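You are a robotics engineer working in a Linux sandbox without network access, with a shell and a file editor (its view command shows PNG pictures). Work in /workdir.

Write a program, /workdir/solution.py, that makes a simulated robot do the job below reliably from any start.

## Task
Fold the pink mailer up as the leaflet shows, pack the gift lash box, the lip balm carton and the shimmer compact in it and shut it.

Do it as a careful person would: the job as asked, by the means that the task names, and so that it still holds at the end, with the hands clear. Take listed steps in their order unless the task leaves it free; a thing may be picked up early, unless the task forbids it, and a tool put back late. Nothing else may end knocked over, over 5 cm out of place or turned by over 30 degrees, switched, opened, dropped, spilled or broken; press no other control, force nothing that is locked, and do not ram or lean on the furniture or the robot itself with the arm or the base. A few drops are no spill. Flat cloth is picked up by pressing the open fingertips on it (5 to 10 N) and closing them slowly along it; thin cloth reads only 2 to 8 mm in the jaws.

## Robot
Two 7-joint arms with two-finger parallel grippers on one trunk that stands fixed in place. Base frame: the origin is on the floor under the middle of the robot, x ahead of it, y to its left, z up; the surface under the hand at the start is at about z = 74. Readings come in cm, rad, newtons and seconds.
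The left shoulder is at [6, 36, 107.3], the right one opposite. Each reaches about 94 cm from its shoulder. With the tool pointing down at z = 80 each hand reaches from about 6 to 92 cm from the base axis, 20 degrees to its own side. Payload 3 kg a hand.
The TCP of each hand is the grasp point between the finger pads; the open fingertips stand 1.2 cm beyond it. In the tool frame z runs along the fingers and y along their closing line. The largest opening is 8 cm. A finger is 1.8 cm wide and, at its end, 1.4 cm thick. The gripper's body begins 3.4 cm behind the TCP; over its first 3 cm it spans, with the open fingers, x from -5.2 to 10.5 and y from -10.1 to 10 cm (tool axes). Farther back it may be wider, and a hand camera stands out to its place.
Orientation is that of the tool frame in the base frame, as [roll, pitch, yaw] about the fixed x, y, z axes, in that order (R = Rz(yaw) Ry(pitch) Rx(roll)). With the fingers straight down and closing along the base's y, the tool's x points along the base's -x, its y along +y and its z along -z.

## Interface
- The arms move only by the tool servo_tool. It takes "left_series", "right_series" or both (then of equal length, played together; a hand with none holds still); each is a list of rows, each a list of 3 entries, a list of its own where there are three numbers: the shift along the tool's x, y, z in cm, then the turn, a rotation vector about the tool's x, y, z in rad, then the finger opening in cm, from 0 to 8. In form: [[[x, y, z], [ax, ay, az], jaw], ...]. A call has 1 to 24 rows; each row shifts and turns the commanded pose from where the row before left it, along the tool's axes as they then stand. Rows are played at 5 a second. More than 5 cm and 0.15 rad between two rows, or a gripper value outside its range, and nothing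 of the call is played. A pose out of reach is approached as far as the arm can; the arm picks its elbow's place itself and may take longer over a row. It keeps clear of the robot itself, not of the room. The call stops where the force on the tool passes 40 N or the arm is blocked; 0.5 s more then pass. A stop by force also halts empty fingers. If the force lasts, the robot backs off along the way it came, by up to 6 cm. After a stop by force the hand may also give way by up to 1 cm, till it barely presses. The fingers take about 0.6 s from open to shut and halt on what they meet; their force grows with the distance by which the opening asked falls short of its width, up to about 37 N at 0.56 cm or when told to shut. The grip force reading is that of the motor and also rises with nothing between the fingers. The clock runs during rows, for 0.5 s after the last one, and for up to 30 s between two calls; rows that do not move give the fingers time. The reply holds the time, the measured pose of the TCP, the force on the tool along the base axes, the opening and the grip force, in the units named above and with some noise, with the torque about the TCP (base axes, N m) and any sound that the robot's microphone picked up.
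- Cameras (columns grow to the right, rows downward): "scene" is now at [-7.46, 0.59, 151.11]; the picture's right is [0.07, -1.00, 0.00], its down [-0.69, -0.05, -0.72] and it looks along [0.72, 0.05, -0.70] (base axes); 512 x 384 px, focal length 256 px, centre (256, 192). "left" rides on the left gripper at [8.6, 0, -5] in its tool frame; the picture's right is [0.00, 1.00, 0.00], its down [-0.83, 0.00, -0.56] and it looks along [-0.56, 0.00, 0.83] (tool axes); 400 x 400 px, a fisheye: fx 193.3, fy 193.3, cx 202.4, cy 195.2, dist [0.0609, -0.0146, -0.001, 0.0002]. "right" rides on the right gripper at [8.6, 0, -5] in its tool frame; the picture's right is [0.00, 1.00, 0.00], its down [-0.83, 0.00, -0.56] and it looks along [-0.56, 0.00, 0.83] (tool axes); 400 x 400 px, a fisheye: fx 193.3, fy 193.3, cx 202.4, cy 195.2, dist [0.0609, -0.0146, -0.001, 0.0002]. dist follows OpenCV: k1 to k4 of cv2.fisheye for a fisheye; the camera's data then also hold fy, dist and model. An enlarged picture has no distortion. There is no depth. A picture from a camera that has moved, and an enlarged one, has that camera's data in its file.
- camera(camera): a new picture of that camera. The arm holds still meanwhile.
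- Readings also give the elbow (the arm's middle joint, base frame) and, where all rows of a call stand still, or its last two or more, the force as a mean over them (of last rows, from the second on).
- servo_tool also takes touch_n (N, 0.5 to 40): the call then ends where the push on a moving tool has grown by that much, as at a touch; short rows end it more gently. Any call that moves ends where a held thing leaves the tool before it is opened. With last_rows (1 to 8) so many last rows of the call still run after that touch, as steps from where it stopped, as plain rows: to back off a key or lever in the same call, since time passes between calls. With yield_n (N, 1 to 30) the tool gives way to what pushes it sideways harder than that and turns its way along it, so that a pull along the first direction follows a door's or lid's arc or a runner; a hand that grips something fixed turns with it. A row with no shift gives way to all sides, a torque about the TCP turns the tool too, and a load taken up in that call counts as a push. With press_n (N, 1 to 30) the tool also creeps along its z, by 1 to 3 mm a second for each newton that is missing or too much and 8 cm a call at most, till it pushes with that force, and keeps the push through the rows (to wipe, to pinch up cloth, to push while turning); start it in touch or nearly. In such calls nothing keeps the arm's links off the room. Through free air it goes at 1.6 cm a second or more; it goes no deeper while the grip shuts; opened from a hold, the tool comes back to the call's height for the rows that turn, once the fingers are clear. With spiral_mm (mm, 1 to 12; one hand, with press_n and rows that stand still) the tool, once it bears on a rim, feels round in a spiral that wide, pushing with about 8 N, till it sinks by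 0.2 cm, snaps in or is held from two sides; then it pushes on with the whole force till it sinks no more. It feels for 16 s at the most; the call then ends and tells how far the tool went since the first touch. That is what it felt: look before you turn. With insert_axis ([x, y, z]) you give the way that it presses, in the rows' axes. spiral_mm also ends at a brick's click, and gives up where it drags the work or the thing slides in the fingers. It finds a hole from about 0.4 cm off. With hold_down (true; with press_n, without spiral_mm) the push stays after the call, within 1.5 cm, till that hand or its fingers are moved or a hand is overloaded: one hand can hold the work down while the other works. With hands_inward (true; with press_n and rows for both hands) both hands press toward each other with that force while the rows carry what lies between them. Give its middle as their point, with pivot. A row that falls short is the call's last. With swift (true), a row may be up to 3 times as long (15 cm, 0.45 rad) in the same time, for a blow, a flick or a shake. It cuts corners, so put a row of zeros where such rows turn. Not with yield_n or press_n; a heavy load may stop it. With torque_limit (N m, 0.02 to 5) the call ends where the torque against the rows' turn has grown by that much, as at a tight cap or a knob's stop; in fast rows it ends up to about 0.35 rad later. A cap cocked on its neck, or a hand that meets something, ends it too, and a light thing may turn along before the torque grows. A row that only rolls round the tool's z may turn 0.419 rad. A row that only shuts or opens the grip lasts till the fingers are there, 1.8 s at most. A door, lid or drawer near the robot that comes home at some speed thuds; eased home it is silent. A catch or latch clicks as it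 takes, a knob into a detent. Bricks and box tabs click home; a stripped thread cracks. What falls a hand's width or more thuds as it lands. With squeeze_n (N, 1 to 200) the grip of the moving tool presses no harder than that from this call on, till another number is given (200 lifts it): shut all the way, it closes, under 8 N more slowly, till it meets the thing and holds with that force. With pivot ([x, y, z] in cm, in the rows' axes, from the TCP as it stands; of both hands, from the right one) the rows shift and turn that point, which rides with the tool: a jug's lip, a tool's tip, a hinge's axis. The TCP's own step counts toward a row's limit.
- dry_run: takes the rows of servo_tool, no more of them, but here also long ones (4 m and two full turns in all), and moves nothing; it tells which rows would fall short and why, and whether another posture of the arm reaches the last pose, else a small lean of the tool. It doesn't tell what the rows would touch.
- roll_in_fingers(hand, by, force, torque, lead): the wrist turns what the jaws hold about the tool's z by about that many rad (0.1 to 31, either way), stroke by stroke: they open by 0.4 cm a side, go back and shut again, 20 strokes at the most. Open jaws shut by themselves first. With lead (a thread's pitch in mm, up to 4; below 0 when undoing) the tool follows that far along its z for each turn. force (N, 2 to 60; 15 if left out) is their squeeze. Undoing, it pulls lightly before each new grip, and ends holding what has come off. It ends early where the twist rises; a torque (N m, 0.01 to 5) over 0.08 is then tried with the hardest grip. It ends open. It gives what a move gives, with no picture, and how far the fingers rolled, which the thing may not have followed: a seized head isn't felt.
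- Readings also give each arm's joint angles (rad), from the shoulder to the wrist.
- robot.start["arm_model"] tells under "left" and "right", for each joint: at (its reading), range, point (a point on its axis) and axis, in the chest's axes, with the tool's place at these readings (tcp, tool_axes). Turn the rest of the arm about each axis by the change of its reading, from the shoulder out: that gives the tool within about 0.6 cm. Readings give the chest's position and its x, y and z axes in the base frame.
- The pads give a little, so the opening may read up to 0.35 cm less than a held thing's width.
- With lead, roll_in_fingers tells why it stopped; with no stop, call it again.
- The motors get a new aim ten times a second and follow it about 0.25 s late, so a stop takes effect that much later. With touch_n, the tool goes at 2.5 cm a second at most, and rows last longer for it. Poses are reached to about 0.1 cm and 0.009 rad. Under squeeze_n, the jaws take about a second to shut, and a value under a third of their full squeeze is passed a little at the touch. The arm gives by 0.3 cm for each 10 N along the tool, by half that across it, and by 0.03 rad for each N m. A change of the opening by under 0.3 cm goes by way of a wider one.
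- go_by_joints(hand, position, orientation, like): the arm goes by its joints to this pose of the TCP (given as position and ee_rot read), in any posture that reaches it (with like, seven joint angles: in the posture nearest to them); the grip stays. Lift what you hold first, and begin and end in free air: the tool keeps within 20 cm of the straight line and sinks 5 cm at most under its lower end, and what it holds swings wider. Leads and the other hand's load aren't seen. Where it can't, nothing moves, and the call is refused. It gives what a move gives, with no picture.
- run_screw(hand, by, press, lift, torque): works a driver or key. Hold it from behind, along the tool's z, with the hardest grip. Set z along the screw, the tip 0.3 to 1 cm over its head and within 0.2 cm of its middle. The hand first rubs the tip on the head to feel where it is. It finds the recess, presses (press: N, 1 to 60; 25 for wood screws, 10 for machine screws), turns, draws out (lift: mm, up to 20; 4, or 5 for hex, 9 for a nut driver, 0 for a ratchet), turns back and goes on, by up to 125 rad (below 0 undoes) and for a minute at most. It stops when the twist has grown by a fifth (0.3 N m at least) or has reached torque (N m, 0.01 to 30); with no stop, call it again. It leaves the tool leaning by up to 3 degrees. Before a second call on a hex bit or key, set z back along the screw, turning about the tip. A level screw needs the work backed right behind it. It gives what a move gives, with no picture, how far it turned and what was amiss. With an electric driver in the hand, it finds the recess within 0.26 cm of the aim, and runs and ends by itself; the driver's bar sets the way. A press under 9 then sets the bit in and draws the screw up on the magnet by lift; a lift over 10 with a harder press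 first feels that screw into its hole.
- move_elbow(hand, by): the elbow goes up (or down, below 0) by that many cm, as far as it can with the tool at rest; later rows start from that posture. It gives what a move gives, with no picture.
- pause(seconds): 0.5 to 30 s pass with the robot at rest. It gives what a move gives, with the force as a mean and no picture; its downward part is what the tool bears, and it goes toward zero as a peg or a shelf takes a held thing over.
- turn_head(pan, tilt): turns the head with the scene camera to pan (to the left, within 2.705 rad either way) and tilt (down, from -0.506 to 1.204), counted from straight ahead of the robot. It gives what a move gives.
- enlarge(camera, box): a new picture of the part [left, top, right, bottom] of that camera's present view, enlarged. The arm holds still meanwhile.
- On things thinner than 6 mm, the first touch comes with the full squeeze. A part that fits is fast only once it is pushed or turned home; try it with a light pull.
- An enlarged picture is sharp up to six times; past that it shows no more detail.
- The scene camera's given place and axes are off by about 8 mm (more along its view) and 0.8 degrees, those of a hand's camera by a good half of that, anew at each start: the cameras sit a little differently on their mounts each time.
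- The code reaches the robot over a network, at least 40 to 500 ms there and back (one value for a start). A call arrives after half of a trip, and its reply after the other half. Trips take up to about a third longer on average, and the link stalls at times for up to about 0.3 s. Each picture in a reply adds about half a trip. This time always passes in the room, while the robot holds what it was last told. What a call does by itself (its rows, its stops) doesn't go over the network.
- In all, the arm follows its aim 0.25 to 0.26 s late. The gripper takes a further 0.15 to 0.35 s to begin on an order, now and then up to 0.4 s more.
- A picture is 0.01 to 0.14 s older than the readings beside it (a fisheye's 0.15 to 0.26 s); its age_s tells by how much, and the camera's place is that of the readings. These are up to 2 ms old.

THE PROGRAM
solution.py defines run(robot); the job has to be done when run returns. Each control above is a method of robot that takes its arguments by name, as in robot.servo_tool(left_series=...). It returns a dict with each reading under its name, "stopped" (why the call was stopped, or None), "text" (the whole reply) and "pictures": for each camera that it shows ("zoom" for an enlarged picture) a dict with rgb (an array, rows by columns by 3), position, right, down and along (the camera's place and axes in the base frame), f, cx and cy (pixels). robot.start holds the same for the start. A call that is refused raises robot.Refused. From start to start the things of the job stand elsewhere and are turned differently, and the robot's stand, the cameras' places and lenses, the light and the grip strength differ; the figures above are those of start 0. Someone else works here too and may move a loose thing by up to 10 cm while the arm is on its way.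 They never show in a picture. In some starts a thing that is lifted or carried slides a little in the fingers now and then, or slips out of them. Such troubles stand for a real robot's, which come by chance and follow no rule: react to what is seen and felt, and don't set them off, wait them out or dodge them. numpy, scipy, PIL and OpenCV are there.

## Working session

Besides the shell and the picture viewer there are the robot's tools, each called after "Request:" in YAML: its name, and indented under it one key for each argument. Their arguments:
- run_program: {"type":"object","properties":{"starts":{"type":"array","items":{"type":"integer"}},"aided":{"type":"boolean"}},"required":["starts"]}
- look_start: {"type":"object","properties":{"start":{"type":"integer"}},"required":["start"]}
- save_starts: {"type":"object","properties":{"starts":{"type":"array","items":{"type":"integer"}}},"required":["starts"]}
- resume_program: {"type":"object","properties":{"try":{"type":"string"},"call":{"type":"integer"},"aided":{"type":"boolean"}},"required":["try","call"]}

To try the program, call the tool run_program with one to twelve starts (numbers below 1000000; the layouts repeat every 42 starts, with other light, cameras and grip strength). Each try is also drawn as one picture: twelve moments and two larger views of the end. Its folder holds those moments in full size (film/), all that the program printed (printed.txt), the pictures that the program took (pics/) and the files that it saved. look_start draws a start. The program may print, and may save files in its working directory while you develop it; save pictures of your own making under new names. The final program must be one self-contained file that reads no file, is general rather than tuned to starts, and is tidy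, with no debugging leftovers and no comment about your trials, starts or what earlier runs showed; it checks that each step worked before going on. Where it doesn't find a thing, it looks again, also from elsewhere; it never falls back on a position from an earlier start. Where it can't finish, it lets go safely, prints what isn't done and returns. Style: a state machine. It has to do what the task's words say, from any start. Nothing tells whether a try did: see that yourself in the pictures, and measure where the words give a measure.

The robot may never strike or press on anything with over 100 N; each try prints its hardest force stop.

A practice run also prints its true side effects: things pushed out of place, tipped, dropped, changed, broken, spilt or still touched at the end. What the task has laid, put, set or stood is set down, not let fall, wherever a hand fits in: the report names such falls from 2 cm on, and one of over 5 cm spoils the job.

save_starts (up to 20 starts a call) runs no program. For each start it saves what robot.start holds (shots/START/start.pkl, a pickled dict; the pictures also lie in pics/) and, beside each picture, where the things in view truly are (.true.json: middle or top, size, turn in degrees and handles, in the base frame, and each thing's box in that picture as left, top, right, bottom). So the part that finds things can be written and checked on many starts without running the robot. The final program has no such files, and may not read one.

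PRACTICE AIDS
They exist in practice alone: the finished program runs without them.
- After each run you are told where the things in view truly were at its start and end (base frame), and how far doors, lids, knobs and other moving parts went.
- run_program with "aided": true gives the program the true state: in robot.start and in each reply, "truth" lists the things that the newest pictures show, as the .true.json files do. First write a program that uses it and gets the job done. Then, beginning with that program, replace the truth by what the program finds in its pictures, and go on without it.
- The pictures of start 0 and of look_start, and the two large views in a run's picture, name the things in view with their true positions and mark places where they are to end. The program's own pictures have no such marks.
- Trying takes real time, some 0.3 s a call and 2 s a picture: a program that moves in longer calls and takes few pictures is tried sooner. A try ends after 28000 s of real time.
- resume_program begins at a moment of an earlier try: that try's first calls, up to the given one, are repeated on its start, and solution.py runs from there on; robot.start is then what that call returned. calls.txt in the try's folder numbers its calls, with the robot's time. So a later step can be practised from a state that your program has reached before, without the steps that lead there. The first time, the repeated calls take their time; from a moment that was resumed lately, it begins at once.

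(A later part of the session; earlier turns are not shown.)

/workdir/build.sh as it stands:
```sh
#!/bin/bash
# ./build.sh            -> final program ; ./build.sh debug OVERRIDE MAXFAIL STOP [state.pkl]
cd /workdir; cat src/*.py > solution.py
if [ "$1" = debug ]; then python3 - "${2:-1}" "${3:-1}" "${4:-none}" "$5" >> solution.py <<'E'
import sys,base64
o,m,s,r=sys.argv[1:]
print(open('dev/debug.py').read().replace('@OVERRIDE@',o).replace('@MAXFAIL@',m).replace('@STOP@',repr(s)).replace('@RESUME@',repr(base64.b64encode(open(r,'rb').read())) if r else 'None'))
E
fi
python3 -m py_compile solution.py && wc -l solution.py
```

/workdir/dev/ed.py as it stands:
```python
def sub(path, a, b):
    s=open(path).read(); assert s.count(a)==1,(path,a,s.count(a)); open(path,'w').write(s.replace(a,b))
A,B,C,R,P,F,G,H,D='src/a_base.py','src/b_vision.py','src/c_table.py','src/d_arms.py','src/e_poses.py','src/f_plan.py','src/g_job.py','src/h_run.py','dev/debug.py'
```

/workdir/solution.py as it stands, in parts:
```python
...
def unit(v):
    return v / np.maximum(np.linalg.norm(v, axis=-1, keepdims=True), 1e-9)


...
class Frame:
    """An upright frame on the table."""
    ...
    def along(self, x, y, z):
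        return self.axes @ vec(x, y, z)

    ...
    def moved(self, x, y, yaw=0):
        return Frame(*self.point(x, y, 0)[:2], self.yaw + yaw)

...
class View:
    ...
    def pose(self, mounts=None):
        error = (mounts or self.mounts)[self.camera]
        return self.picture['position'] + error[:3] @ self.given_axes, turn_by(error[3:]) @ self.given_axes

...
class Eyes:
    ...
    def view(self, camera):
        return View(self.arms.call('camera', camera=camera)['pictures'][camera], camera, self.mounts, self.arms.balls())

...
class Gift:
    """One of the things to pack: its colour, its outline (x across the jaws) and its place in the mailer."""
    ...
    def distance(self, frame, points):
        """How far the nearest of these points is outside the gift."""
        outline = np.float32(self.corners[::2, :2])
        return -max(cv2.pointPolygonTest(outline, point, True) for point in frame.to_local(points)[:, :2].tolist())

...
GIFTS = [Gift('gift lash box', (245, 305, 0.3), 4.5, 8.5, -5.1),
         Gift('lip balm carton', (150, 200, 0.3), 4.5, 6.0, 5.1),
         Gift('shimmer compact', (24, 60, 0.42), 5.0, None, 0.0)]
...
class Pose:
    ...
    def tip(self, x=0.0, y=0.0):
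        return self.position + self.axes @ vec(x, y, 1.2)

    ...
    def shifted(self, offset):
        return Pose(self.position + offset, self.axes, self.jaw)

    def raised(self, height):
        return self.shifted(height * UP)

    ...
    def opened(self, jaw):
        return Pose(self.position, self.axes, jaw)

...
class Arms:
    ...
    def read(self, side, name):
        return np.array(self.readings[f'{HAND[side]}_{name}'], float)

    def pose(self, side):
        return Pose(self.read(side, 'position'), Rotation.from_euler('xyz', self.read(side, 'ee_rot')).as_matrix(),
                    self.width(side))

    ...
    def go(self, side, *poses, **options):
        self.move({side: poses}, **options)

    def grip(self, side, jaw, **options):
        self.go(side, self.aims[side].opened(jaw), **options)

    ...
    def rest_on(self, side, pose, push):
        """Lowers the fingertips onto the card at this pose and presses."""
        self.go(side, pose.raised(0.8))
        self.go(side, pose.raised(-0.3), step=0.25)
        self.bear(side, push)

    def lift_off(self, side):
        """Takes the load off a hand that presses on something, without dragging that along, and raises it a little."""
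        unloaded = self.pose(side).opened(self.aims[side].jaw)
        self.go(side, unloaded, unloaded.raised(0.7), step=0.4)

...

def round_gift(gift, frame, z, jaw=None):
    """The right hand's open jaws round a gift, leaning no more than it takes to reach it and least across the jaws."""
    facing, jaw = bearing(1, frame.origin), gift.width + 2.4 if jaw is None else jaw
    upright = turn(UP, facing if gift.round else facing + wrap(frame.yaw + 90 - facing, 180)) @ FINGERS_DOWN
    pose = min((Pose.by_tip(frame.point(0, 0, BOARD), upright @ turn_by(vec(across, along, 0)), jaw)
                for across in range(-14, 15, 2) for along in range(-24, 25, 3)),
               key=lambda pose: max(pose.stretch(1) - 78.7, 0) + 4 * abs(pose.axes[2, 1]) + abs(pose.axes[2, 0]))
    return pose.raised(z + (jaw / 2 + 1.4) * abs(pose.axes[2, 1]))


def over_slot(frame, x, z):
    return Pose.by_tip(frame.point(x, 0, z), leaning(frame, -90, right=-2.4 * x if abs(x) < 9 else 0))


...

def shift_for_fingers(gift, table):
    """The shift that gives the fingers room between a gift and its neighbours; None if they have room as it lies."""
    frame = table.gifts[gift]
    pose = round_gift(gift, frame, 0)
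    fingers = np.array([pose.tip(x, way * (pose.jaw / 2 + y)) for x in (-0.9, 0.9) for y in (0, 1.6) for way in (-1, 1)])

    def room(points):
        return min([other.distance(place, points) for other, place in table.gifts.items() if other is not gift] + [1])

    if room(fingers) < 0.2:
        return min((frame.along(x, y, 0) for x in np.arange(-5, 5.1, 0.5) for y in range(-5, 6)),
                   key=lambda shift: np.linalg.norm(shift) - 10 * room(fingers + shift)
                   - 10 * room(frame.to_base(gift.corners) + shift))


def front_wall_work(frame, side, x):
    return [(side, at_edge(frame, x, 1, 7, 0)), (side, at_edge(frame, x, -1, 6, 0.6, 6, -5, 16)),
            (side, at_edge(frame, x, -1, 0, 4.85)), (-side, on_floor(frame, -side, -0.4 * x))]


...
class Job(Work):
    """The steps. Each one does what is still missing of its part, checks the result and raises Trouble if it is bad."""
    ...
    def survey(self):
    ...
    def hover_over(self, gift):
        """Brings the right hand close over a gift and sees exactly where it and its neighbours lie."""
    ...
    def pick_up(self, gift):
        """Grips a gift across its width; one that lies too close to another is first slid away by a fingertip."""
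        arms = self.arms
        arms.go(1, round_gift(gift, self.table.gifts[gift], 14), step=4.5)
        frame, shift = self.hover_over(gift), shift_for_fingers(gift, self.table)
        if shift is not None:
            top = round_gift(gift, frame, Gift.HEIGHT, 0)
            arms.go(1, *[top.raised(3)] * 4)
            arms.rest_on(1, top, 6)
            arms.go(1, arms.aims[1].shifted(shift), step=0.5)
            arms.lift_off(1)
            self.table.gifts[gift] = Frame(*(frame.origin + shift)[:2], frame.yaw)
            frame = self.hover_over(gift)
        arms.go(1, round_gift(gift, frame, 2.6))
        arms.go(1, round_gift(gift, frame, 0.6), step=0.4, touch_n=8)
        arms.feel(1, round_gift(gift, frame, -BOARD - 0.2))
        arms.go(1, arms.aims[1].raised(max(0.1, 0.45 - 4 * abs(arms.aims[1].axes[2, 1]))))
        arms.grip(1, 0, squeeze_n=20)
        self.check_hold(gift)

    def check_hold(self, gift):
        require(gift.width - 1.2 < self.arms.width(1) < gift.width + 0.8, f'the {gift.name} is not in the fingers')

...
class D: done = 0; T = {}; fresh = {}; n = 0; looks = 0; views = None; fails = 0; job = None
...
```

View /workdir/runs/060_start13/film.png

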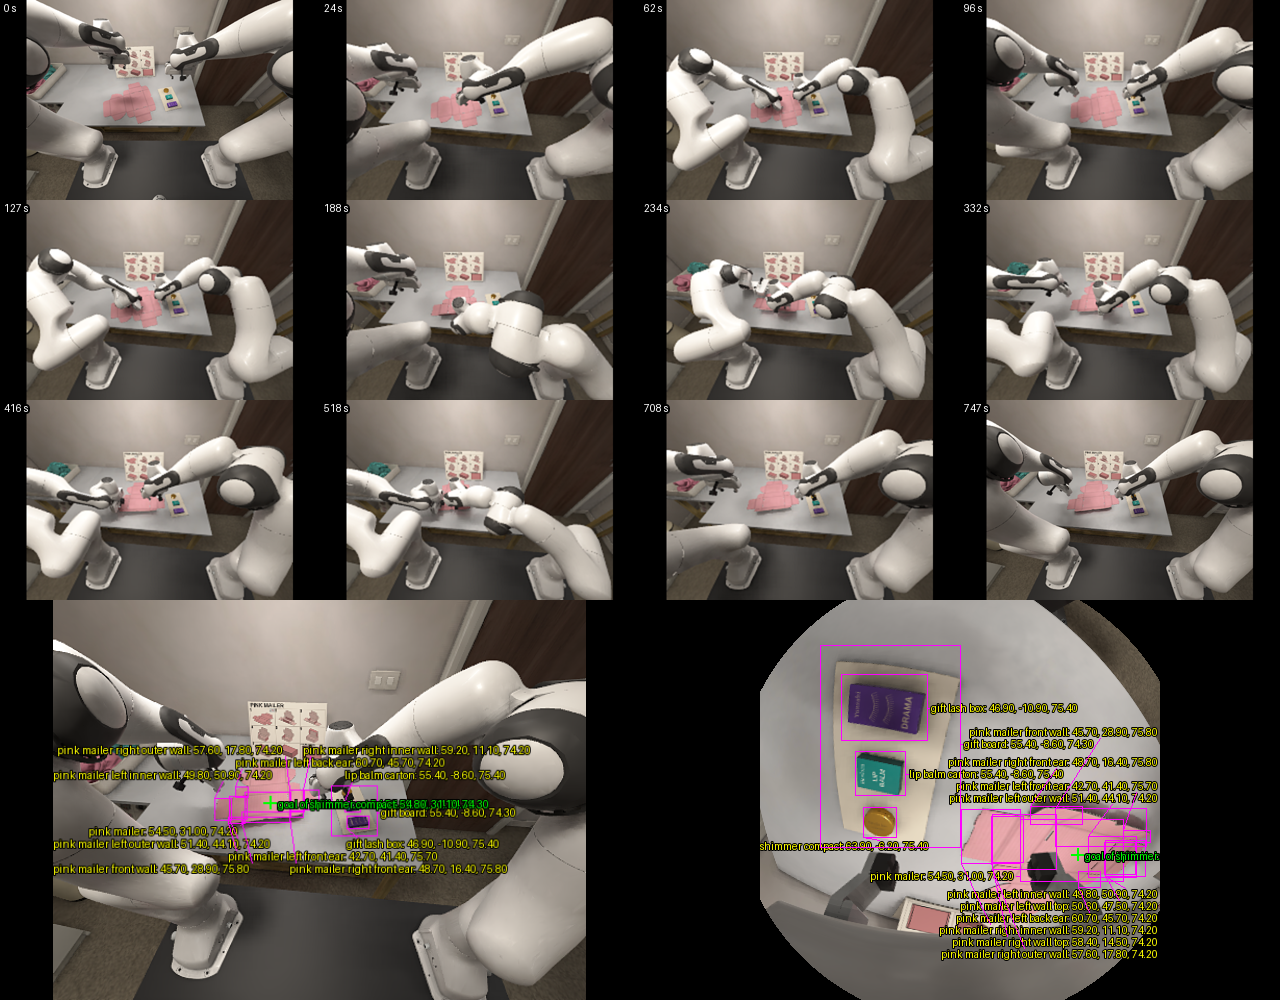

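```bash
cd /workdir && ./build.sh debug 0 3 none && cat >> solution.py <<'EOF'
def run(robot):
    try:
        j = Job(robot); j.survey(); a = j.arms; j.crowds = lambda g: 0
        def tell(t):
            j.eyes.view('right'); print(t, *[(n, D.T[n]['centre'], D.T[n]['yaw']) for n in ('gift lash box', 'lip balm carton', 'shimmer compact', 'gift board') if n in D.T])
        for g, o in ((GIFTS[0], GIFTS[1]), (GIFTS[1], GIFTS[2])):
            a.go(1, round_gift(g, j.table.gifts[g], 14), step=4.5)
            f = j.hover_over(g); tell('before'); print(shift_for_fingers(g, j.table))
            shift = 3.0 * unit(j.table.gifts[o].origin - f.origin)
            top = round_gift(g, f, Gift.HEIGHT, 0)
            a.go(1, *[top.raised(3)] * 4); a.rest_on(1, top, 6); a.go(1, a.aims[1].shifted(shift), step=0.5); a.lift_off(1)
            a.go(1, a.aims[1].raised(8)); tell('pushed')
            j.table.gifts[g] = Frame(*(f.origin + shift)[:2], f.yaw)
            j.pick_up(g); tell('gripped')
            away = a.aims[1].shifted(-1.0 * shift)
            a.go(1, a.aims[1].raised(3), away.raised(3), away.raised(0.2)); j.check_hold(g); a.grip(1, 7); a.go(1, a.aims[1].raised(10)); tell('put')
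            j.unpacked.remove(g); j.table.gifts.pop(g)
    except Exception: print(traceback.format_exc())
    for _ in range(40): print(' ' * 100)
EOF
```

```text
1927 solution.py
```

Request:
run_program:
  starts: [13,11]
  aided: true

```text
start 13: the program ran to its end; ended at 44 s after 30 calls; force stops 1, the hardest at 40 N; side effects: pr lashes is still touched; picture: runs/061_start13/film.png
truly, at the start (base frame, cm): pink mailer middle [53.1, 19.5, 74.1], turned 20.0 degrees; gift lash box middle [46.9, -10.9, 75.4], turned -165.0 degrees; pink mailer inside top [53.0, 19.9, 74.3], turned 20.0 degrees; lip balm carton middle [55.4, -8.6, 75.4], turned -165.0 degrees; shimmer compact middle [63.9, -6.2, 75.4], turned 105.0 degrees; gift board middle [55.4, -8.6, 74.3], turned 105.0 degrees; pink mailer right back ear middle [62.0, 32.8, 74.1], turned to 0.0 degrees (shut 90.0, open 0.0); pink mailer back wall middle [49.8, 28.5, 74.1], turned to -0.0 degrees (shut 90.0, open 0.0); pink mailer right outer wall middle [65.8, 24.2, 74.1], turned to 0.0 degrees (shut 90.0, open 0.0); pink mailer right lid wing middle [57.5, 41.4, 74.1], turned to 0.0 degrees (shut 90.0, open 0.0); pink mailer right wall top middle [69.1, 25.3, 74.1], turned to 0.0 degrees (shut 90.0, open 0.0); pink mailer lid middle [46.6, 37.4, 74.1], turned to 0.0 degrees (shut 90.0, open 0.0); pink mailer right inner wall middle [72.3, 26.5, 74.1], turned to 0.0 degrees (shut 90.0, open 0.0); pink mailer left front ear middle [44.2, 6.3, 74.1], turned to -0.0 degrees (shut 90.0, open 0.0); pink mailer right front ear middle [68.4, 15.1, 74.1], turned to -0.0 degrees (shut 90.0, open 0.0); pink mailer front wall middle [56.4, 10.6, 74.1], turned to 0.0 degrees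 (shut 90.0, open 0.0)
truly, at the end (base frame, cm): pink mailer middle [53.1, 19.5, 74.1], turned 20.0 degrees; gift lash box middle [47.3, -10.8, 75.4], turned -165.0 degrees; pink mailer inside top [53.0, 19.9, 74.3], turned 20.0 degrees; lip balm carton middle [55.4, -8.6, 75.4], turned -165.0 degrees; shimmer compact middle [63.9, -6.2, 75.4], turned 105.0 degrees; gift board middle [55.4, -8.5, 74.3], turned 105.0 degrees; pink mailer left front ear middle [44.2, 6.3, 74.1], turned to -0.0 degrees (shut 90.0, open 0.0); pink mailer front wall middle [56.4, 10.6, 74.1], turned to 0.0 degrees (shut 90.0, open 0.0); pink mailer left outer wall middle [40.4, 14.9, 74.1], turned to 0.0 degrees (shut 90.0, open 0.0); pink mailer left wall top middle [37.1, 13.7, 74.1], turned to 0.0 degrees (shut 90.0, open 0.0); pink mailer left inner wall middle [33.9, 12.6, 74.1], turned to 0.0 degrees (shut 90.0, open 0.0); pink mailer tuck flap middle [43.6, 45.8, 74.1], turned to -0.0 degrees (shut 90.0, open 0.0); pink mailer right front ear middle [68.4, 15.1, 74.1], turned to -0.0 degrees (shut 90.0, open 0.0); pink mailer lid middle [46.6, 37.4, 74.1], turned to 0.0 degrees (shut 90.0, open 0.0); pink mailer left lid wing middle [35.7, 33.5, 74.1], turned to 0.0 degrees (shut 90.0, open 0.0); pink mailer left back ear middle [37.8, 24.0, 74.1], turned to 0.0 degrees (shut 90.0, open 0.0)
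truly, parts that move: pink mailer right back ear turns from 90 (shut) to 0 (open) degrees: 0 at the start, 0 to 0 on the way, 0 at the end; pink mailer back wall turns from 90 (shut) to 0 (open) degrees: -0 at the start, -0 to -0 on the way, -0 at the end; pink mailer right outer wall turns from 90 (shut) to 0 (open) degrees: 0 at the start, 0 to 0 on the way, 0 at the end; pink mailer right lid wing turns from 90 (shut) to 0 (open) degrees: 0 at the start, 0 to 0 on the way, 0 at the end; pink mailer right wall top turns from 90 (shut) to 0 (open) degrees: 0 at the start, 0 to 0 on the way, 0 at the end; pink mailer lid turns from 90 (shut) to 0 (open) degrees: 0 at the start, 0 to 0 on the way, 0 at the end; pink mailer right inner wall turns from 90 (shut) to 0 (open) degrees: 0 at the start, 0 to 0 on the way, 0 at the end; pink mailer left front ear turns from 90 (shut) to 0 (open) degrees: -0 at the start, -0 to -0 on the way, -0 at the end

start 11: the program ran to its end; ended at 45 s after 26 calls; force stops 1, the hardest at 40 N; side effects: pr lashes is still touched; picture: runs/061_start11/film.png
truly, at the start (base frame, cm): pink mailer middle [63.9, 20.6, 74.1], turned -61.0 degrees; gift lash box middle [67.1, -22.9, 75.4], turned -180.0 degrees; pink mailer inside top [64.2, 20.8, 74.3], turned -61.0 degrees; lip balm carton middle [75.9, -22.8, 75.4], turned -180.0 degrees; shimmer compact middle [84.7, -22.8, 75.4], turned 90.0 degrees; pink mailer back wall middle [72.3, 25.2, 74.1], turned to -0.0 degrees (shut 90.0, open 0.0); pink mailer left outer wall middle [57.4, 32.5, 74.1], turned to 0.0 degrees (shut 90.0, open 0.0); pink mailer left back ear middle [66.0, 36.4, 74.1], turned to 0.0 degrees (shut 90.0, open 0.0); pink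 mailer left wall top middle [55.7, 35.5, 74.1], turned to 0.0 degrees (shut 90.0, open 0.0); pink mailer front wall middle [55.5, 16.1, 74.1], turned to 0.0 degrees (shut 90.0, open 0.0); pink mailer left front ear middle [49.4, 27.4, 74.1], turned to -0.0 degrees (shut 90.0, open 0.0); pink mailer left inner wall middle [54.1, 38.5, 74.1], turned to 0.0 degrees (shut 90.0, open 0.0); pink mailer lid middle [80.5, 29.7, 74.1], turned to 0.0 degrees (shut 90.0, open 0.0); pink mailer left lid wing middle [75.1, 39.9, 74.1], turned to 0.0 degrees (shut 90.0, open 0.0); pink mailer right back ear middle [78.3, 13.8, 74.1], turned to 0.0 degrees (shut 90.0, open 0.0); pink mailer right outer wall middle [70.3, 8.7, 74.1], turned to 0.0 degrees (shut 90.0, open 0.0)
truly, at the end (base frame, cm): pink mailer middle [63.9, 20.6, 74.1], turned -61.0 degrees; gift lash box middle [67.4, -22.9, 75.4], turned -179.0 degrees; pink mailer inside top [64.2, 20.8, 74.3], turned -61.0 degrees; lip balm carton middle [75.9, -22.8, 75.4], turned -180.0 degrees; shimmer compact middle [84.7, -22.8, 75.4], turned 90.0 degrees; gift board middle [75.9, -22.8, 74.3], turned 90.0 degrees; pink mailer right inner wall middle [73.6, 2.7, 74.1], turned to 0.0 degrees (shut 90.0, open 0.0); pink mailer right front ear middle [61.7, 4.8, 74.1], turned to -0.0 degrees (shut 90.0, open 0.0); pink mailer right wall top middle [72.0, 5.7, 74.1], turned to 0.0 degrees (shut 90.0, open 0.0); pink mailer right outer wall middle [70.3, 8.7, 74.1], turned to 0.0 degrees (shut 90.0, open 0.0); pink mailer left inner wall middle [54.1, 38.5, 74.1], turned to 0.0 degrees (shut 90.0, open 0.0); pink mailer left wall top middle [55.7, 35.5, 74.1], turned to 0.0 degrees (shut 90.0, open 0.0); pink mailer right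 back ear middle [78.3, 13.8, 74.1], turned to 0.0 degrees (shut 90.0, open 0.0); pink mailer left front ear middle [49.4, 27.4, 74.1], turned to -0.0 degrees (shut 90.0, open 0.0); pink mailer left outer wall middle [57.4, 32.5, 74.1], turned to 0.0 degrees (shut 90.0, open 0.0); pink mailer front wall middle [55.5, 16.1, 74.1], turned to 0.0 degrees (shut 90.0, open 0.0)
truly, parts that move: pink mailer back wall turns from 90 (shut) to 0 (open) degrees: -0 at the start, -0 to -0 on the way, -0 at the end; pink mailer left outer wall turns from 90 (shut) to 0 (open) degrees: 0 at the start, 0 to 0 on the way, 0 at the end; pink mailer left back ear turns from 90 (shut) to 0 (open) degrees: 0 at the start, 0 to 0 on the way, 0 at the end; pink mailer left wall top turns from 90 (shut) to 0 (open) degrees: 0 at the start, 0 to 0 on the way, 0 at the end; pink mailer front wall turns from 90 (shut) to 0 (open) degrees: 0 at the start, 0 to 0 on the way, 0 at the end; pink mailer left front ear turns from 90 (shut) to 0 (open) degrees: -0 at the start, -0 to -0 on the way, -0 at the end; pink mailer left inner wall turns from 90 (shut) to 0 (open) degrees: 0 at the start, 0 to 0 on the way, 0 at the end; pink mailer lid turns from 90 (shut) to 0 (open) degrees: 0 at the start, 0 to 0 on the way, 0 at the end
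```

```bash
cd /workdir && for s in 13 11; do grep -v "^ *$" runs/061_start$s/printed.txt | cut -c1-220 | tail -n +12; done
```

```text
! #18 survey:1289 r e[-0.05 -0.19  0.55] 0d F[-0.  0.  1.] w8.00/0 q[-0.5 -0.6  0.   2.7  0.   1.  -0.5]
   survey (53.2,19.5,20.0) [ 0.06 -0.04 -0.08] edge 27.5 (47.1,-10.9,15.4) (55.6,-8.6,191.8) (63.9,-6.2,-11.0)
. #22 run:1934 r e[ 0.22  0.07 -0.06] 0d F[ 0. -1. -0.] w6.91/0
. #24 hover_over:1601 r e[ 0.34 -0.01 -0.14] 0d F[-0. -0.  0.] w6.91/0
before ('gift lash box', [46.9, -10.9, 75.4], -165.0) ('lip balm carton', [55.4, -8.6, 75.4], -165.0) ('shimmer compact', [63.9, -6.2, 75.4], 105.0) ('gift board', [55.4, -8.6, 74.3], 105.0)
None
. #27 run:1938 r e[0.   0.13 0.06] 0d F[-0.  1. -0.] w0.00/30
. #28 rest_on:764 r e[0.04 0.08 0.08] 0d F[ 0.  0. -0.] w0.00/30
. #29 rest_on:765 r e[-0.04  0.04  0.32] 0d F[-2. -2.  8.] w0.00/30
  #30 STOP stopped in row 6 (right hand): the force on the tool passed its limit at 40 N (the readings are from after the
! #30 run:1938 r e[-1.12 -0.19  0.34] 0d F[0. 0. 0.] w0.00/2 q[ 0.3  0.5  0.2  2.4 -0.3  0.3 -1.1]
Traceback (most recent call last):
  File "solution.py", line 1938, in run
    a.go(1, *[top.raised(3)] * 4); a.rest_on(1, top, 6); a.go(1, a.aims[1].shifted(shift), step=0.5); a.lift_off(1)
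                                                         ~~~~^^^^^^^^^^^^^^^^^^^^^^^^^^^^^^^^^^^^^^^
  File "solution.py", line 691, in go
    self.move({side: poses}, **options)
    ~~~~~~~~~^^^^^^^^^^^^^^^^^^^^^^^^^^
  File "solution.py", line 1841, in move
    try: _move(self, paths, step, **o)
         ~~~~~^^^^^^^^^^^^^^^^^^^^^^^^
  File "solution.py", line 709, in move
    done = self.play({side: poses[:24] for side, poses in series.items()}, options)
  File "solution.py", line 737, in play
    raise Stopped(stopped)
<run_path>.Stopped: stopped in row 6 (right hand): the force on the tool passed its limit at 40 N (the readings are from after the stop); the commanded pose is now the measured one
. #14 survey:1289 r e[ 0.1  -0.06 -0.21] 0d F[ 0. -0.  0.] w8.01/0
   survey (63.9,20.6,-61.4) [ 0.05  0.   -0.01] edge 42.5 (67.3,-23.0,177.9) (76.1,-22.9,-5.8) (84.7,-22.8,-5.8)
. #18 run:1934 r e[0.1 0.2 0.1] 0d F[-0. -0.  0.] w6.90/0
. #19 hover_over:1601 r e[-0.07 -0.03  0.  ] 0d F[-0. -0. -0.] w6.90/0
before ('gift lash box', [67.1, -22.9, 75.4], -180.0) ('lip balm carton', [75.9, -22.8, 75.4], -180.0) ('shimmer compact', [84.7, -22.8, 75.4], 90.0) ('gift board', [75.9, -22.8, 74.3], 90.0)
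None
. #22 run:1938 r e[-0.15 -0.   -0.01] 0d F[ 0.  0. -0.] w0.00/23
. #23 rest_on:764 r e[-0.24  0.14  0.09] 0d F[ 0. -0.  0.] w0.00/23
. #24 rest_on:765 r e[-0.1   0.05  0.3 ] 0d F[-4. -1.  8.] w0.00/23
. #25 bear:758 r e[-0.03  0.07  0.21] 0d F[-3. -1.  7.] w0.00/23
  #26 STOP stopped in row 4 (right hand): the force on the tool passed its limit at 40 N (the readings are from after the
   text: right joints allow a turn about the tool's z of: [4.014, -2.793] stops so far: 1, the hardest at 40 N stopped in row 4 (right hand): the force on the tool passed its limit at 40 N (the readings are from after th
! #26 run:1938 r e[-2.02  0.01  0.21] 0d F[-1.  1. -0.] w1.35/2 q[-0.   0.7  0.2  1.9 -0.3  0.6 -1.2]
Traceback (most recent call last):
  File "solution.py", line 1938, in run
    a.go(1, *[top.raised(3)] * 4); a.rest_on(1, top, 6); a.go(1, a.aims[1].shifted(shift), step=0.5); a.lift_off(1)
                                                         ~~~~^^^^^^^^^^^^^^^^^^^^^^^^^^^^^^^^^^^^^^^
  File "solution.py", line 691, in go
    self.move({side: poses}, **options)
    ~~~~~~~~~^^^^^^^^^^^^^^^^^^^^^^^^^^
  File "solution.py", line 1841, in move
    try: _move(self, paths, step, **o)
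         ~~~~~^^^^^^^^^^^^^^^^^^^^^^^^
  File "solution.py", line 709, in move
    done = self.play({side: poses[:24] for side, poses in series.items()}, options)
  File "solution.py", line 737, in play
    raise Stopped(stopped)
<run_path>.Stopped: stopped in row 4 (right hand): the force on the tool passed its limit at 40 N (the readings are from after the stop); the commanded pose is now the measured one
```

```bash
cd /workdir && cat > /tmp/e1.py <<'EOF'
exec(open('dev/ed.py').read())
s=open(F).read(); i=s.index('def shift_for_fingers'); j=s.index('def front_wall_work')
s=s[:i]+'''def push_for_fingers(gift, table):
    """How far a gift has to be pushed along its length for the fingers to fit between it and its neighbours."""
    frame = table.gifts[gift]

    def room(pose):
        tips = [pose.tip(x, way * (pose.jaw / 2 + y)) for x in (-0.9, 0.9) for y in (0, 1.6) for way in (-1, 1)]
        return min([other.distance(place, np.array(tips)) for other, place in table.gifts.items() if other is not gift]
                   + [1])

    def cost(push):
        return abs(push) - 10 * (room(grasp.shifted(frame.along(0, push, 0))) + room(behind_gift(gift, frame, push)))

    grasp = round_gift(gift, frame, 0)
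    return 0 if room(grasp) > 0.2 else min(np.arange(-7.25, 7.3, 0.5), key=cost)


'''+s[j:]
open(F,'w').write(s)
sub(P, '''def round_gift(gift, frame, z, jaw=None):''', '''def round_gift(gift, frame, z):''')
sub(P, '''gift.width + 2.4 if jaw is None else jaw''', '''gift.width + 2.4''')
sub(P, '''def over_slot(''', '''def behind_gift(gift, frame, push):
    """The right hand's shut fingers 1 cm short of the end from which a gift is pushed this way along its length."""
    return round_gift(gift, frame.moved(0, -np.sign(push) * (gift.corners[:, 1].max() + 1.9)), 0.6).opened(0)


def over_slot(''')
sub(G, '''        frame, shift = self.hover_over(gift), shift_for_fingers(gift, self.table)
        if shift is not None:
            top = round_gift(gift, frame, Gift.HEIGHT, 0)
            arms.go(1, *[top.raised(3)] * 4)
            arms.rest_on(1, top, 6)
            arms.go(1, arms.aims[1].shifted(shift), step=0.5)
            arms.lift_off(1)
            self.table.gifts[gift] = Frame(*(frame.origin + shift)[:2], frame.yaw)
            frame = self.hover_over(gift)
''', '''        frame, push = self.hover_over(gift), push_for_fingers(gift, self.table)
        if push:
            start = behind_gift(gift, frame, push)
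            arms.go(1, *[start.raised(3)] * 4)
            arms.go(1, start, start.shifted(frame.along(0, push + np.sign(push), 0)), step=0.5, touch_n=8)
            arms.go(1, start.shifted(frame.along(0, push, 3)), step=1)
            self.table.gifts[gift] = frame.moved(0, push)
            frame = self.hover_over(gift)
''')
sub(G, "one that lies too close to another is first slid away by a fingertip.", "one that lies too close to another is first pushed clear of it.")
EOF
python3 /tmp/e1.py && ./build.sh debug 0 3 none && cat >> solution.py <<'EOF'
def run(robot):
    try:
        j = Job(robot); j.survey(); a = j.arms; j.crowds = lambda g: 0
        def tell(t):
            j.eyes.view('right'); print(t, *[(n[-6:], D.T[n]['centre'], D.T[n]['yaw']) for n in ('gift lash box', 'lip balm carton', 'shimmer compact', 'gift board') if n in D.T])
        for g, o in ((GIFTS[0], GIFTS[1]), (GIFTS[1], GIFTS[2])):
            a.go(1, round_gift(g, j.table.gifts[g], 14), step=4.5)
            f = j.hover_over(g); tell('before'); print(push_for_fingers(g, j.table))
            way = unit(j.table.gifts[o].origin - f.origin); shift = 3.0 * way
            top = round_gift(g, f, 0.6).opened(0).shifted(-4.4 * way)
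            a.go(1, *[top.raised(3)] * 4); a.go(1, top, top.shifted(3.75 * way), step=0.5, touch_n=8)
            a.go(1, a.aims[1].shifted(-way), a.aims[1].raised(8)); tell('pushed')
            j.table.gifts[g] = Frame(*(f.origin + shift)[:2], f.yaw)
            j.pick_up(g); tell('gripped')
            away = round_gift(g, Frame(*(f.origin - (1.5 if g is GIFTS[0] else 0) * way)[:2], f.yaw), 0.6).opened(0)
            a.go(1, a.aims[1].raised(3), away.raised(3), away); j.check_hold(g); a.grip(1, 6); a.go(1, a.aims[1].raised(10)); tell('put')
            j.unpacked.remove(g); j.table.gifts.pop(g)
    except Exception: print(traceback.format_exc())
    for _ in range(40): print(' ' * 100)
EOF
```

```text
1932 solution.py
```

Request:
run_program:
  starts: [13,11]
  aided: true

```text
start 13: the program ran to its end; ended at 54 s after 34 calls; force stops 0; side effects: none; picture: runs/062_start13/film.png
truly, at the start (base frame, cm): pink mailer middle [53.1, 19.5, 74.1], turned 20.0 degrees; gift lash box middle [46.9, -10.9, 75.4], turned -165.0 degrees; pink mailer inside top [53.0, 19.9, 74.3], turned 20.0 degrees; lip balm carton middle [55.4, -8.6, 75.4], turned -165.0 degrees; shimmer compact middle [63.9, -6.2, 75.4], turned 105.0 degrees; gift board middle [55.4, -8.6, 74.3], turned 105.0 degrees; pink mailer right back ear middle [62.0, 32.8, 74.1], turned to 0.0 degrees (shut 90.0, open 0.0); pink mailer back wall middle [49.8, 28.5, 74.1], turned to -0.0 degrees (shut 90.0, open 0.0); pink mailer right outer wall middle [65.8, 24.2, 74.1], turned to 0.0 degrees (shut 90.0, open 0.0); pink mailer right lid wing middle [57.5, 41.4, 74.1], turned to 0.0 degrees (shut 90.0, open 0.0); pink mailer right wall top middle [69.1, 25.3, 74.1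], turned to 0.0 degrees (shut 90.0, open 0.0); pink mailer lid middle [46.6, 37.4, 74.1], turned to 0.0 degrees (shut 90.0, open 0.0); pink mailer right inner wall middle [72.3, 26.5, 74.1], turned to 0.0 degrees (shut 90.0, open 0.0); pink mailer left front ear middle [44.2, 6.3, 74.1], turned to -0.0 degrees (shut 90.0, open 0.0); pink mailer right front ear middle [68.4, 15.1, 74.1], turned to -0.0 degrees (shut 90.0, open 0.0); pink mailer front wall middle [56.4, 10.6, 74.1], turned to 0.0 degrees (shut 90.0, open 0.0)
truly, at the end (base frame, cm): pink mailer middle [53.1, 19.5, 74.1], turned 20.0 degrees; gift lash box middle [51.2, -14.7, 75.4], turned -164.0 degrees; pink mailer inside top [53.0, 19.9, 74.3], turned 20.0 degrees; lip balm carton middle [55.4, -8.6, 75.4], turned -165.0 degrees; shimmer compact middle [63.9, -6.2, 75.4], turned 105.0 degrees; gift board middle [55.4, -8.6, 74.3], turned 105.0 degrees; pink mailer left front ear middle [44.2, 6.3, 74.1], turned to -0.0 degrees (shut 90.0, open 0.0); pink mailer front wall middle [56.4, 10.6, 74.1], turned to 0.0 degrees (shut 90.0, open 0.0); pink mailer left outer wall middle [40.4, 14.9, 74.1], turned to 0.0 degrees (shut 90.0, open 0.0); pink mailer left wall top middle [37.1, 13.7, 74.1], turned to 0.0 degrees (shut 90.0, open 0.0); pink mailer left inner wall middle [33.9, 12.6, 74.1], turned to 0.0 degrees (shut 90.0, open 0.0); pink mailer tuck flap middle [43.6, 45.8, 74.1], turned to -0.0 degrees (shut 90.0, open 0.0); pink mailer right front ear middle [68.4, 15.1, 74.1], turned to -0.0 degrees (shut 90.0, open 0.0); pink mailer lid middle [46.6, 37.4, 74.1], turned to 0.0 degrees (shut 90.0, open 0.0); pink mailer left lid wing middle [35.7, 33.5, 74.1], turned to 0.0 degrees (shut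 90.0, open 0.0); pink mailer left back ear middle [37.8, 24.0, 74.1], turned to 0.0 degrees (shut 90.0, open 0.0)
truly, parts that move: pink mailer right back ear turns from 90 (shut) to 0 (open) degrees: 0 at the start, 0 to 0 on the way, 0 at the end; pink mailer back wall turns from 90 (shut) to 0 (open) degrees: -0 at the start, -0 to -0 on the way, -0 at the end; pink mailer right outer wall turns from 90 (shut) to 0 (open) degrees: 0 at the start, 0 to 0 on the way, 0 at the end; pink mailer right lid wing turns from 90 (shut) to 0 (open) degrees: 0 at the start, 0 to 0 on the way, 0 at the end; pink mailer right wall top turns from 90 (shut) to 0 (open) degrees: 0 at the start, 0 to 0 on the way, 0 at the end; pink mailer lid turns from 90 (shut) to 0 (open) degrees: 0 at the start, 0 to 0 on the way, 0 at the end; pink mailer right inner wall turns from 90 (shut) to 0 (open) degrees: 0 at the start, 0 to 0 on the way, 0 at the end; pink mailer left front ear turns from 90 (shut) to 0 (open) degrees: -0 at the start, -0 to -0 on the way, -0 at the end

start 11: the program ran to its end; ended at 53 s after 30 calls; force stops 0; side effects: none; picture: runs/062_start11/film.png
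truly, at the start (base frame, cm): pink mailer middle [63.9, 20.6, 74.1], turned -61.0 degrees; gift lash box middle [67.1, -22.9, 75.4], turned -180.0 degrees; pink mailer inside top [64.2, 20.8, 74.3], turned -61.0 degrees; lip balm carton middle [75.9, -22.8, 75.4], turned -180.0 degrees; shimmer compact middle [84.7, -22.8, 75.4], turned 90.0 degrees; pink mailer back wall middle [72.3, 25.2, 74.1], turned to -0.0 degrees (shut 90.0, open 0.0); pink mailer left outer wall middle [57.4, 32.5, 74.1], turned to 0.0 degrees (shut 90.0, open 0.0); pink mailer left back ear middle [66.0, 36.4, 74.1], turned to 0.0 degrees (shut 90.0, open 0.0); pink mailer left wall top middle [55.7, 35.5, 74.1], turned to 0.0 degrees (shut 90.0, open 0.0); pink mailer front wall middle [55.5, 16.1, 74.1], turned to 0.0 degrees (shut 90.0, open 0.0); pink mailer left front ear middle [49.4, 27.4, 74.1], turned to -0.0 degrees (shut 90.0, open 0.0); pink mailer left inner wall middle [54.1, 38.5, 74.1], turned to 0.0 degrees (shut 90.0, open 0.0); pink mailer lid middle [80.5, 29.7, 74.1], turned to 0.0 degrees (shut 90.0, open 0.0); pink mailer left lid wing middle [75.1, 39.9, 74.1], turned to 0.0 degrees (shut 90.0, open 0.0); pink mailer right back ear middle [78.3, 13.8, 74.1], turned to 0.0 degrees (shut 90.0, open 0.0); pink mailer right outer wall middle [70.3, 8.7, 74.1], turned to 0.0 degrees (shut 90.0, open 0.0)
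truly, at the end (base frame, cm): pink mailer middle [63.9, 20.6, 74.1], turned -61.0 degrees; gift lash box middle [70.1, -21.9, 75.4], turned -179.0 degrees; pink mailer inside top [64.2, 20.8, 74.3], turned -61.0 degrees; lip balm carton middle [75.9, -22.8, 75.4], turned -180.0 degrees; shimmer compact middle [84.7, -22.8, 75.4], turned 90.0 degrees; gift board middle [75.9, -22.8, 74.3], turned 90.0 degrees; pink mailer right inner wall middle [73.6, 2.7, 74.1], turned to 0.0 degrees (shut 90.0, open 0.0); pink mailer right wall top middle [72.0, 5.7, 74.1], turned to 0.0 degrees (shut 90.0, open 0.0); pink mailer right front ear middle [61.7, 4.8, 74.1], turned to -0.0 degrees (shut 90.0, open 0.0); pink mailer left inner wall middle [54.1, 38.5, 74.1], turned to 0.0 degrees (shut 90.0, open 0.0); pink mailer right outer wall middle [70.3, 8.7, 74.1], turned to 0.0 degrees (shut 90.0, open 0.0); pink mailer left wall top middle [55.7, 35.5, 74.1], turned to 0.0 degrees (shut 90.0, open 0.0); pink mailer left front ear middle [49.4, 27.4, 74.1], turned to -0.0 degrees (shut 90.0, open 0.0); pink mailer left outer wall middle [57.4, 32.5, 74.1], turned to 0.0 degrees (shut 90.0, open 0.0); pink mailer right back ear middle [78.3, 13.8, 74.1], turned to 0.0 degrees (shut 90.0, open 0.0); pink mailer left back ear middle [66.0, 36.4, 74.1], turned to 0.0 degrees (shut 90.0, open 0.0)
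truly, parts that move: pink mailer back wall turns from 90 (shut) to 0 (open) degrees: -0 at the start, -0 to -0 on the way, -0 at the end; pink mailer left outer wall turns from 90 (shut) to 0 (open) degrees: 0 at the start, 0 to 0 on the way, 0 at the end; pink mailer left back ear turns from 90 (shut) to 0 (open) degrees: 0 at the start, 0 to 0 on the way, 0 at the end; pink mailer left wall top turns from 90 (shut) to 0 (open) degrees: 0 at the start, 0 to 0 on the way, 0 at the end; pink mailer front wall turns from 90 (shut) to 0 (open) degrees: 0 at the start, 0 to 0 on the way, 0 at the end; pink mailer left front ear turns from 90 (shut) to 0 (open) degrees: -0 at the start, -0 to -0 on the way, -0 at the end; pink mailer left inner wall turns from 90 (shut) to 0 (open) degrees: 0 at the start, 0 to 0 on the way, 0 at the end; pink mailer lid turns from 90 (shut) to 0 (open) degrees: 0 at the start, 0 to 0 on the way, 0 at the end
```

```bash
cd /workdir && for s in 13 11; do grep -v "^ *$" runs/062_start$s/printed.txt | cut -c1-200 | tail -n +13; done
```

```text
   survey (53.1,19.6,20.0) [ 0.06  0.05 -0.03] edge 27.5 (47.1,-10.8,15.9) (55.6,-8.5,11.7) (63.9,-6.1,-11.2)
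. #22 run:1939 r e[ 0.22 -0.1   0.28] 0d F[-0. -0.  0.] w6.91/0
. #23 hover_over:1607 r e[ 0.09  0.03 -0.07] 0d F[-0.  0. -0.] w6.91/0
before ('sh box', [46.9, -10.9, 75.4], -165.0) ('carton', [55.4, -8.6, 75.4], -165.0) ('ompact', [63.9, -6.2, 75.4], 105.0) (' board', [55.4, -8.6, 74.3], 105.0)
0
. #26 run:1943 r e[-0.15 -0.1   0.05] 0d F[ 0. -0.  0.] w0.00/30
. #27 run:1943 r e[-0.1   0.1  -0.08] 0d F[ 0. -0. -0.] w0.00/29
. #28 run:1944 r e[-0.05  0.16  0.09] 0d F[ 0. -1. -0.] w0.00/29
pushed ('sh box', [49.7, -10.1, 75.4], -164.0) ('carton', [55.4, -8.6, 75.4], -165.0) ('ompact', [63.9, -6.2, 75.4], 105.0) (' board', [55.4, -8.6, 74.3], 105.0)
. #30 pick_up:1618 r e[ 0.03 -0.05  0.04] 0d F[ 1.  0. -0.] w6.96/0
. #31 hover_over:1607 r e[-0.07  0.02 -0.07] 0d F[ 0.  0. -0.] w6.96/0
. #33 pick_up:1622 r e[-0.29  0.13 -0.14] 1d F[ 1.  0. -0.] w0.02/30
. #34 pick_up:1623 r e[-0.3   0.62  0.04] 1d F[0. 0. 0.] w0.02/29
Traceback (most recent call last):
  File "solution.py", line 1946, in run
    j.pick_up(g); tell('gripped')
    ~~~~~~~~~^^^
  File "solution.py", line 1623, in pick_up
    arms.go(1, start, start.shifted(frame.along(0, push + np.sign(push), 0)), step=0.5, touch_n=8)
    ~~~~~~~^^^^^^^^^^^^^^^^^^^^^^^^^^^^^^^^^^^^^^^^^^^^^^^^^^^^^^^^^^^^^^^^^^^^^^^^^^^^^^^^^^^^^^^
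  File "solution.py", line 691, in go
    self.move({side: poses}, **options)
    ~~~~~~~~~^^^^^^^^^^^^^^^^^^^^^^^^^^
  File "solution.py", line 1846, in move
    try: _move(self, paths, step, **o)
         ~~~~~^^^^^^^^^^^^^^^^^^^^^^^^
  File "solution.py", line 709, in move
    done = self.play({side: poses[:24] for side, poses in series.items()}, options)
  File "solution.py", line 737, in play
    raise Stopped(stopped)
<run_path>.Stopped: stopped in row 19 (right hand): the force on the tool changed by as much as was asked; the commanded pose now lies on the row's line, as far along as the tool got
   survey (63.9,20.5,-61.4) [0.07 0.01 0.01] edge 42.5 (67.3,-22.9,177.9) (76.2,-23.0,-4.4) (84.8,-22.8,7.3)
. #18 run:1939 r e[0.03 0.16 0.13] 0d F[ 1.  0. -0.] w6.89/0
. #19 hover_over:1607 r e[-0.02 -0.04 -0.04] 0d F[ 1.  0. -1.] w6.89/0
before ('sh box', [67.1, -22.9, 75.4], -180.0) ('carton', [75.9, -22.8, 75.4], -180.0) ('ompact', [84.7, -22.8, 75.4], 90.0) (' board', [75.9, -22.8, 74.3], 90.0)
0
. #22 run:1943 r e[-0.21 -0.05 -0.11] 0d F[ 0. -0. -0.] w0.00/23
. #23 run:1943 r e[ 0.01  0.15 -0.14] 0d F[-0.  0.  0.] w0.00/23
. #24 run:1944 r e[-0.12  0.06 -0.11] 0d F[ 0. -0.  0.] w0.00/23
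pushed ('sh box', [70.1, -22.8, 75.4], -179.0) ('carton', [75.9, -22.8, 75.4], -180.0) ('ompact', [84.7, -22.8, 75.4], 90.0) (' board', [75.9, -22.8, 74.3], 90.0)
. #26 pick_up:1618 r e[-0.06 -0.01  0.13] 0d F[ 0. -1. -1.] w6.89/0
. #27 hover_over:1607 r e[-0.1   0.17 -0.15] 0d F[ 0. -1.  0.] w6.89/0
. #29 pick_up:1622 r e[-0.02  0.1  -0.16] 0d F[-0. -0. -0.] w0.00/22
. #30 pick_up:1623 r e[ 0.04 -4.51 -0.11] 0d F[ 0. -0.  0.] w0.00/23
Traceback (most recent call last):
  File "solution.py", line 1946, in run
    j.pick_up(g); tell('gripped')
    ~~~~~~~~~^^^
  File "solution.py", line 1623, in pick_up
    arms.go(1, start, start.shifted(frame.along(0, push + np.sign(push), 0)), step=0.5, touch_n=8)
    ~~~~~~~^^^^^^^^^^^^^^^^^^^^^^^^^^^^^^^^^^^^^^^^^^^^^^^^^^^^^^^^^^^^^^^^^^^^^^^^^^^^^^^^^^^^^^^
  File "solution.py", line 691, in go
    self.move({side: poses}, **options)
    ~~~~~~~~~^^^^^^^^^^^^^^^^^^^^^^^^^^
  File "solution.py", line 1846, in move
    try: _move(self, paths, step, **o)
         ~~~~~^^^^^^^^^^^^^^^^^^^^^^^^
  File "solution.py", line 709, in move
    done = self.play({side: poses[:24] for side, poses in series.items()}, options)
  File "solution.py", line 737, in play
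    raise Stopped(stopped)
<run_path>.Stopped: stopped in row 11 (right hand): the force on the tool changed by as much as was asked; the commanded pose now lies on the row's line, as far along as the tool got
```

```bash
cd /workdir && sed -n '/^def run(robot):$/,$p' solution.py | awk '/^def run/{n++} n>=3' > /tmp/exp.py; cat > /tmp/e1.py <<'EOF'
exec(open('dev/ed.py').read())
sub(G, '''            arms.go(1, start, start.shifted(frame.along(0, push + np.sign(push), 0)), step=0.5, touch_n=8)
            arms.go(1, start.shifted(frame.along(0, push, 3)), step=1)
''', '''            arms.go(1, start, step=0.5, touch_n=8)
            arms.go(1, *[start.shifted(frame.along(0, push + np.sign(push) * beyond, up))
                         for beyond, up in ((1, 0.7), (0, 0.8), (0, 3))], step=0.8)
''')
sub(P, "1.9)), 0.6).opened(0)", "1.9)), 0.4).opened(0)")
EOF
python3 /tmp/e1.py && ./build.sh debug 0 3 none && sed 's/a.go(1, top, top.shifted(3.75 \* way), step=0.5, touch_n=8)/a.go(1, top, top.shifted(3.75 * way + 0.4 * UP), step=0.8)/' /tmp/exp.py >> solution.py; tail -22 solution.py | head -12
```

```text
1933 solution.py
    except Exception: print(traceback.format_exc())
    for _ in range(40): print(' ' * 100)

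def run(robot):
    try:
        j = Job(robot); j.survey(); a = j.arms; j.crowds = lambda g: 0
        def tell(t):
            j.eyes.view('right'); print(t, *[(n[-6:], D.T[n]['centre'], D.T[n]['yaw']) for n in ('gift lash box', 'lip balm carton', 'shimmer compact', 'gift board') if n in D.T])
        for g, o in ((GIFTS[0], GIFTS[1]), (GIFTS[1], GIFTS[2])):
            a.go(1, round_gift(g, j.table.gifts[g], 14), step=4.5)
            f = j.hover_over(g); tell('before'); print(push_for_fingers(g, j.table))
            way = unit(j.table.gifts[o].origin - f.origin); shift = 3.0 * way
```

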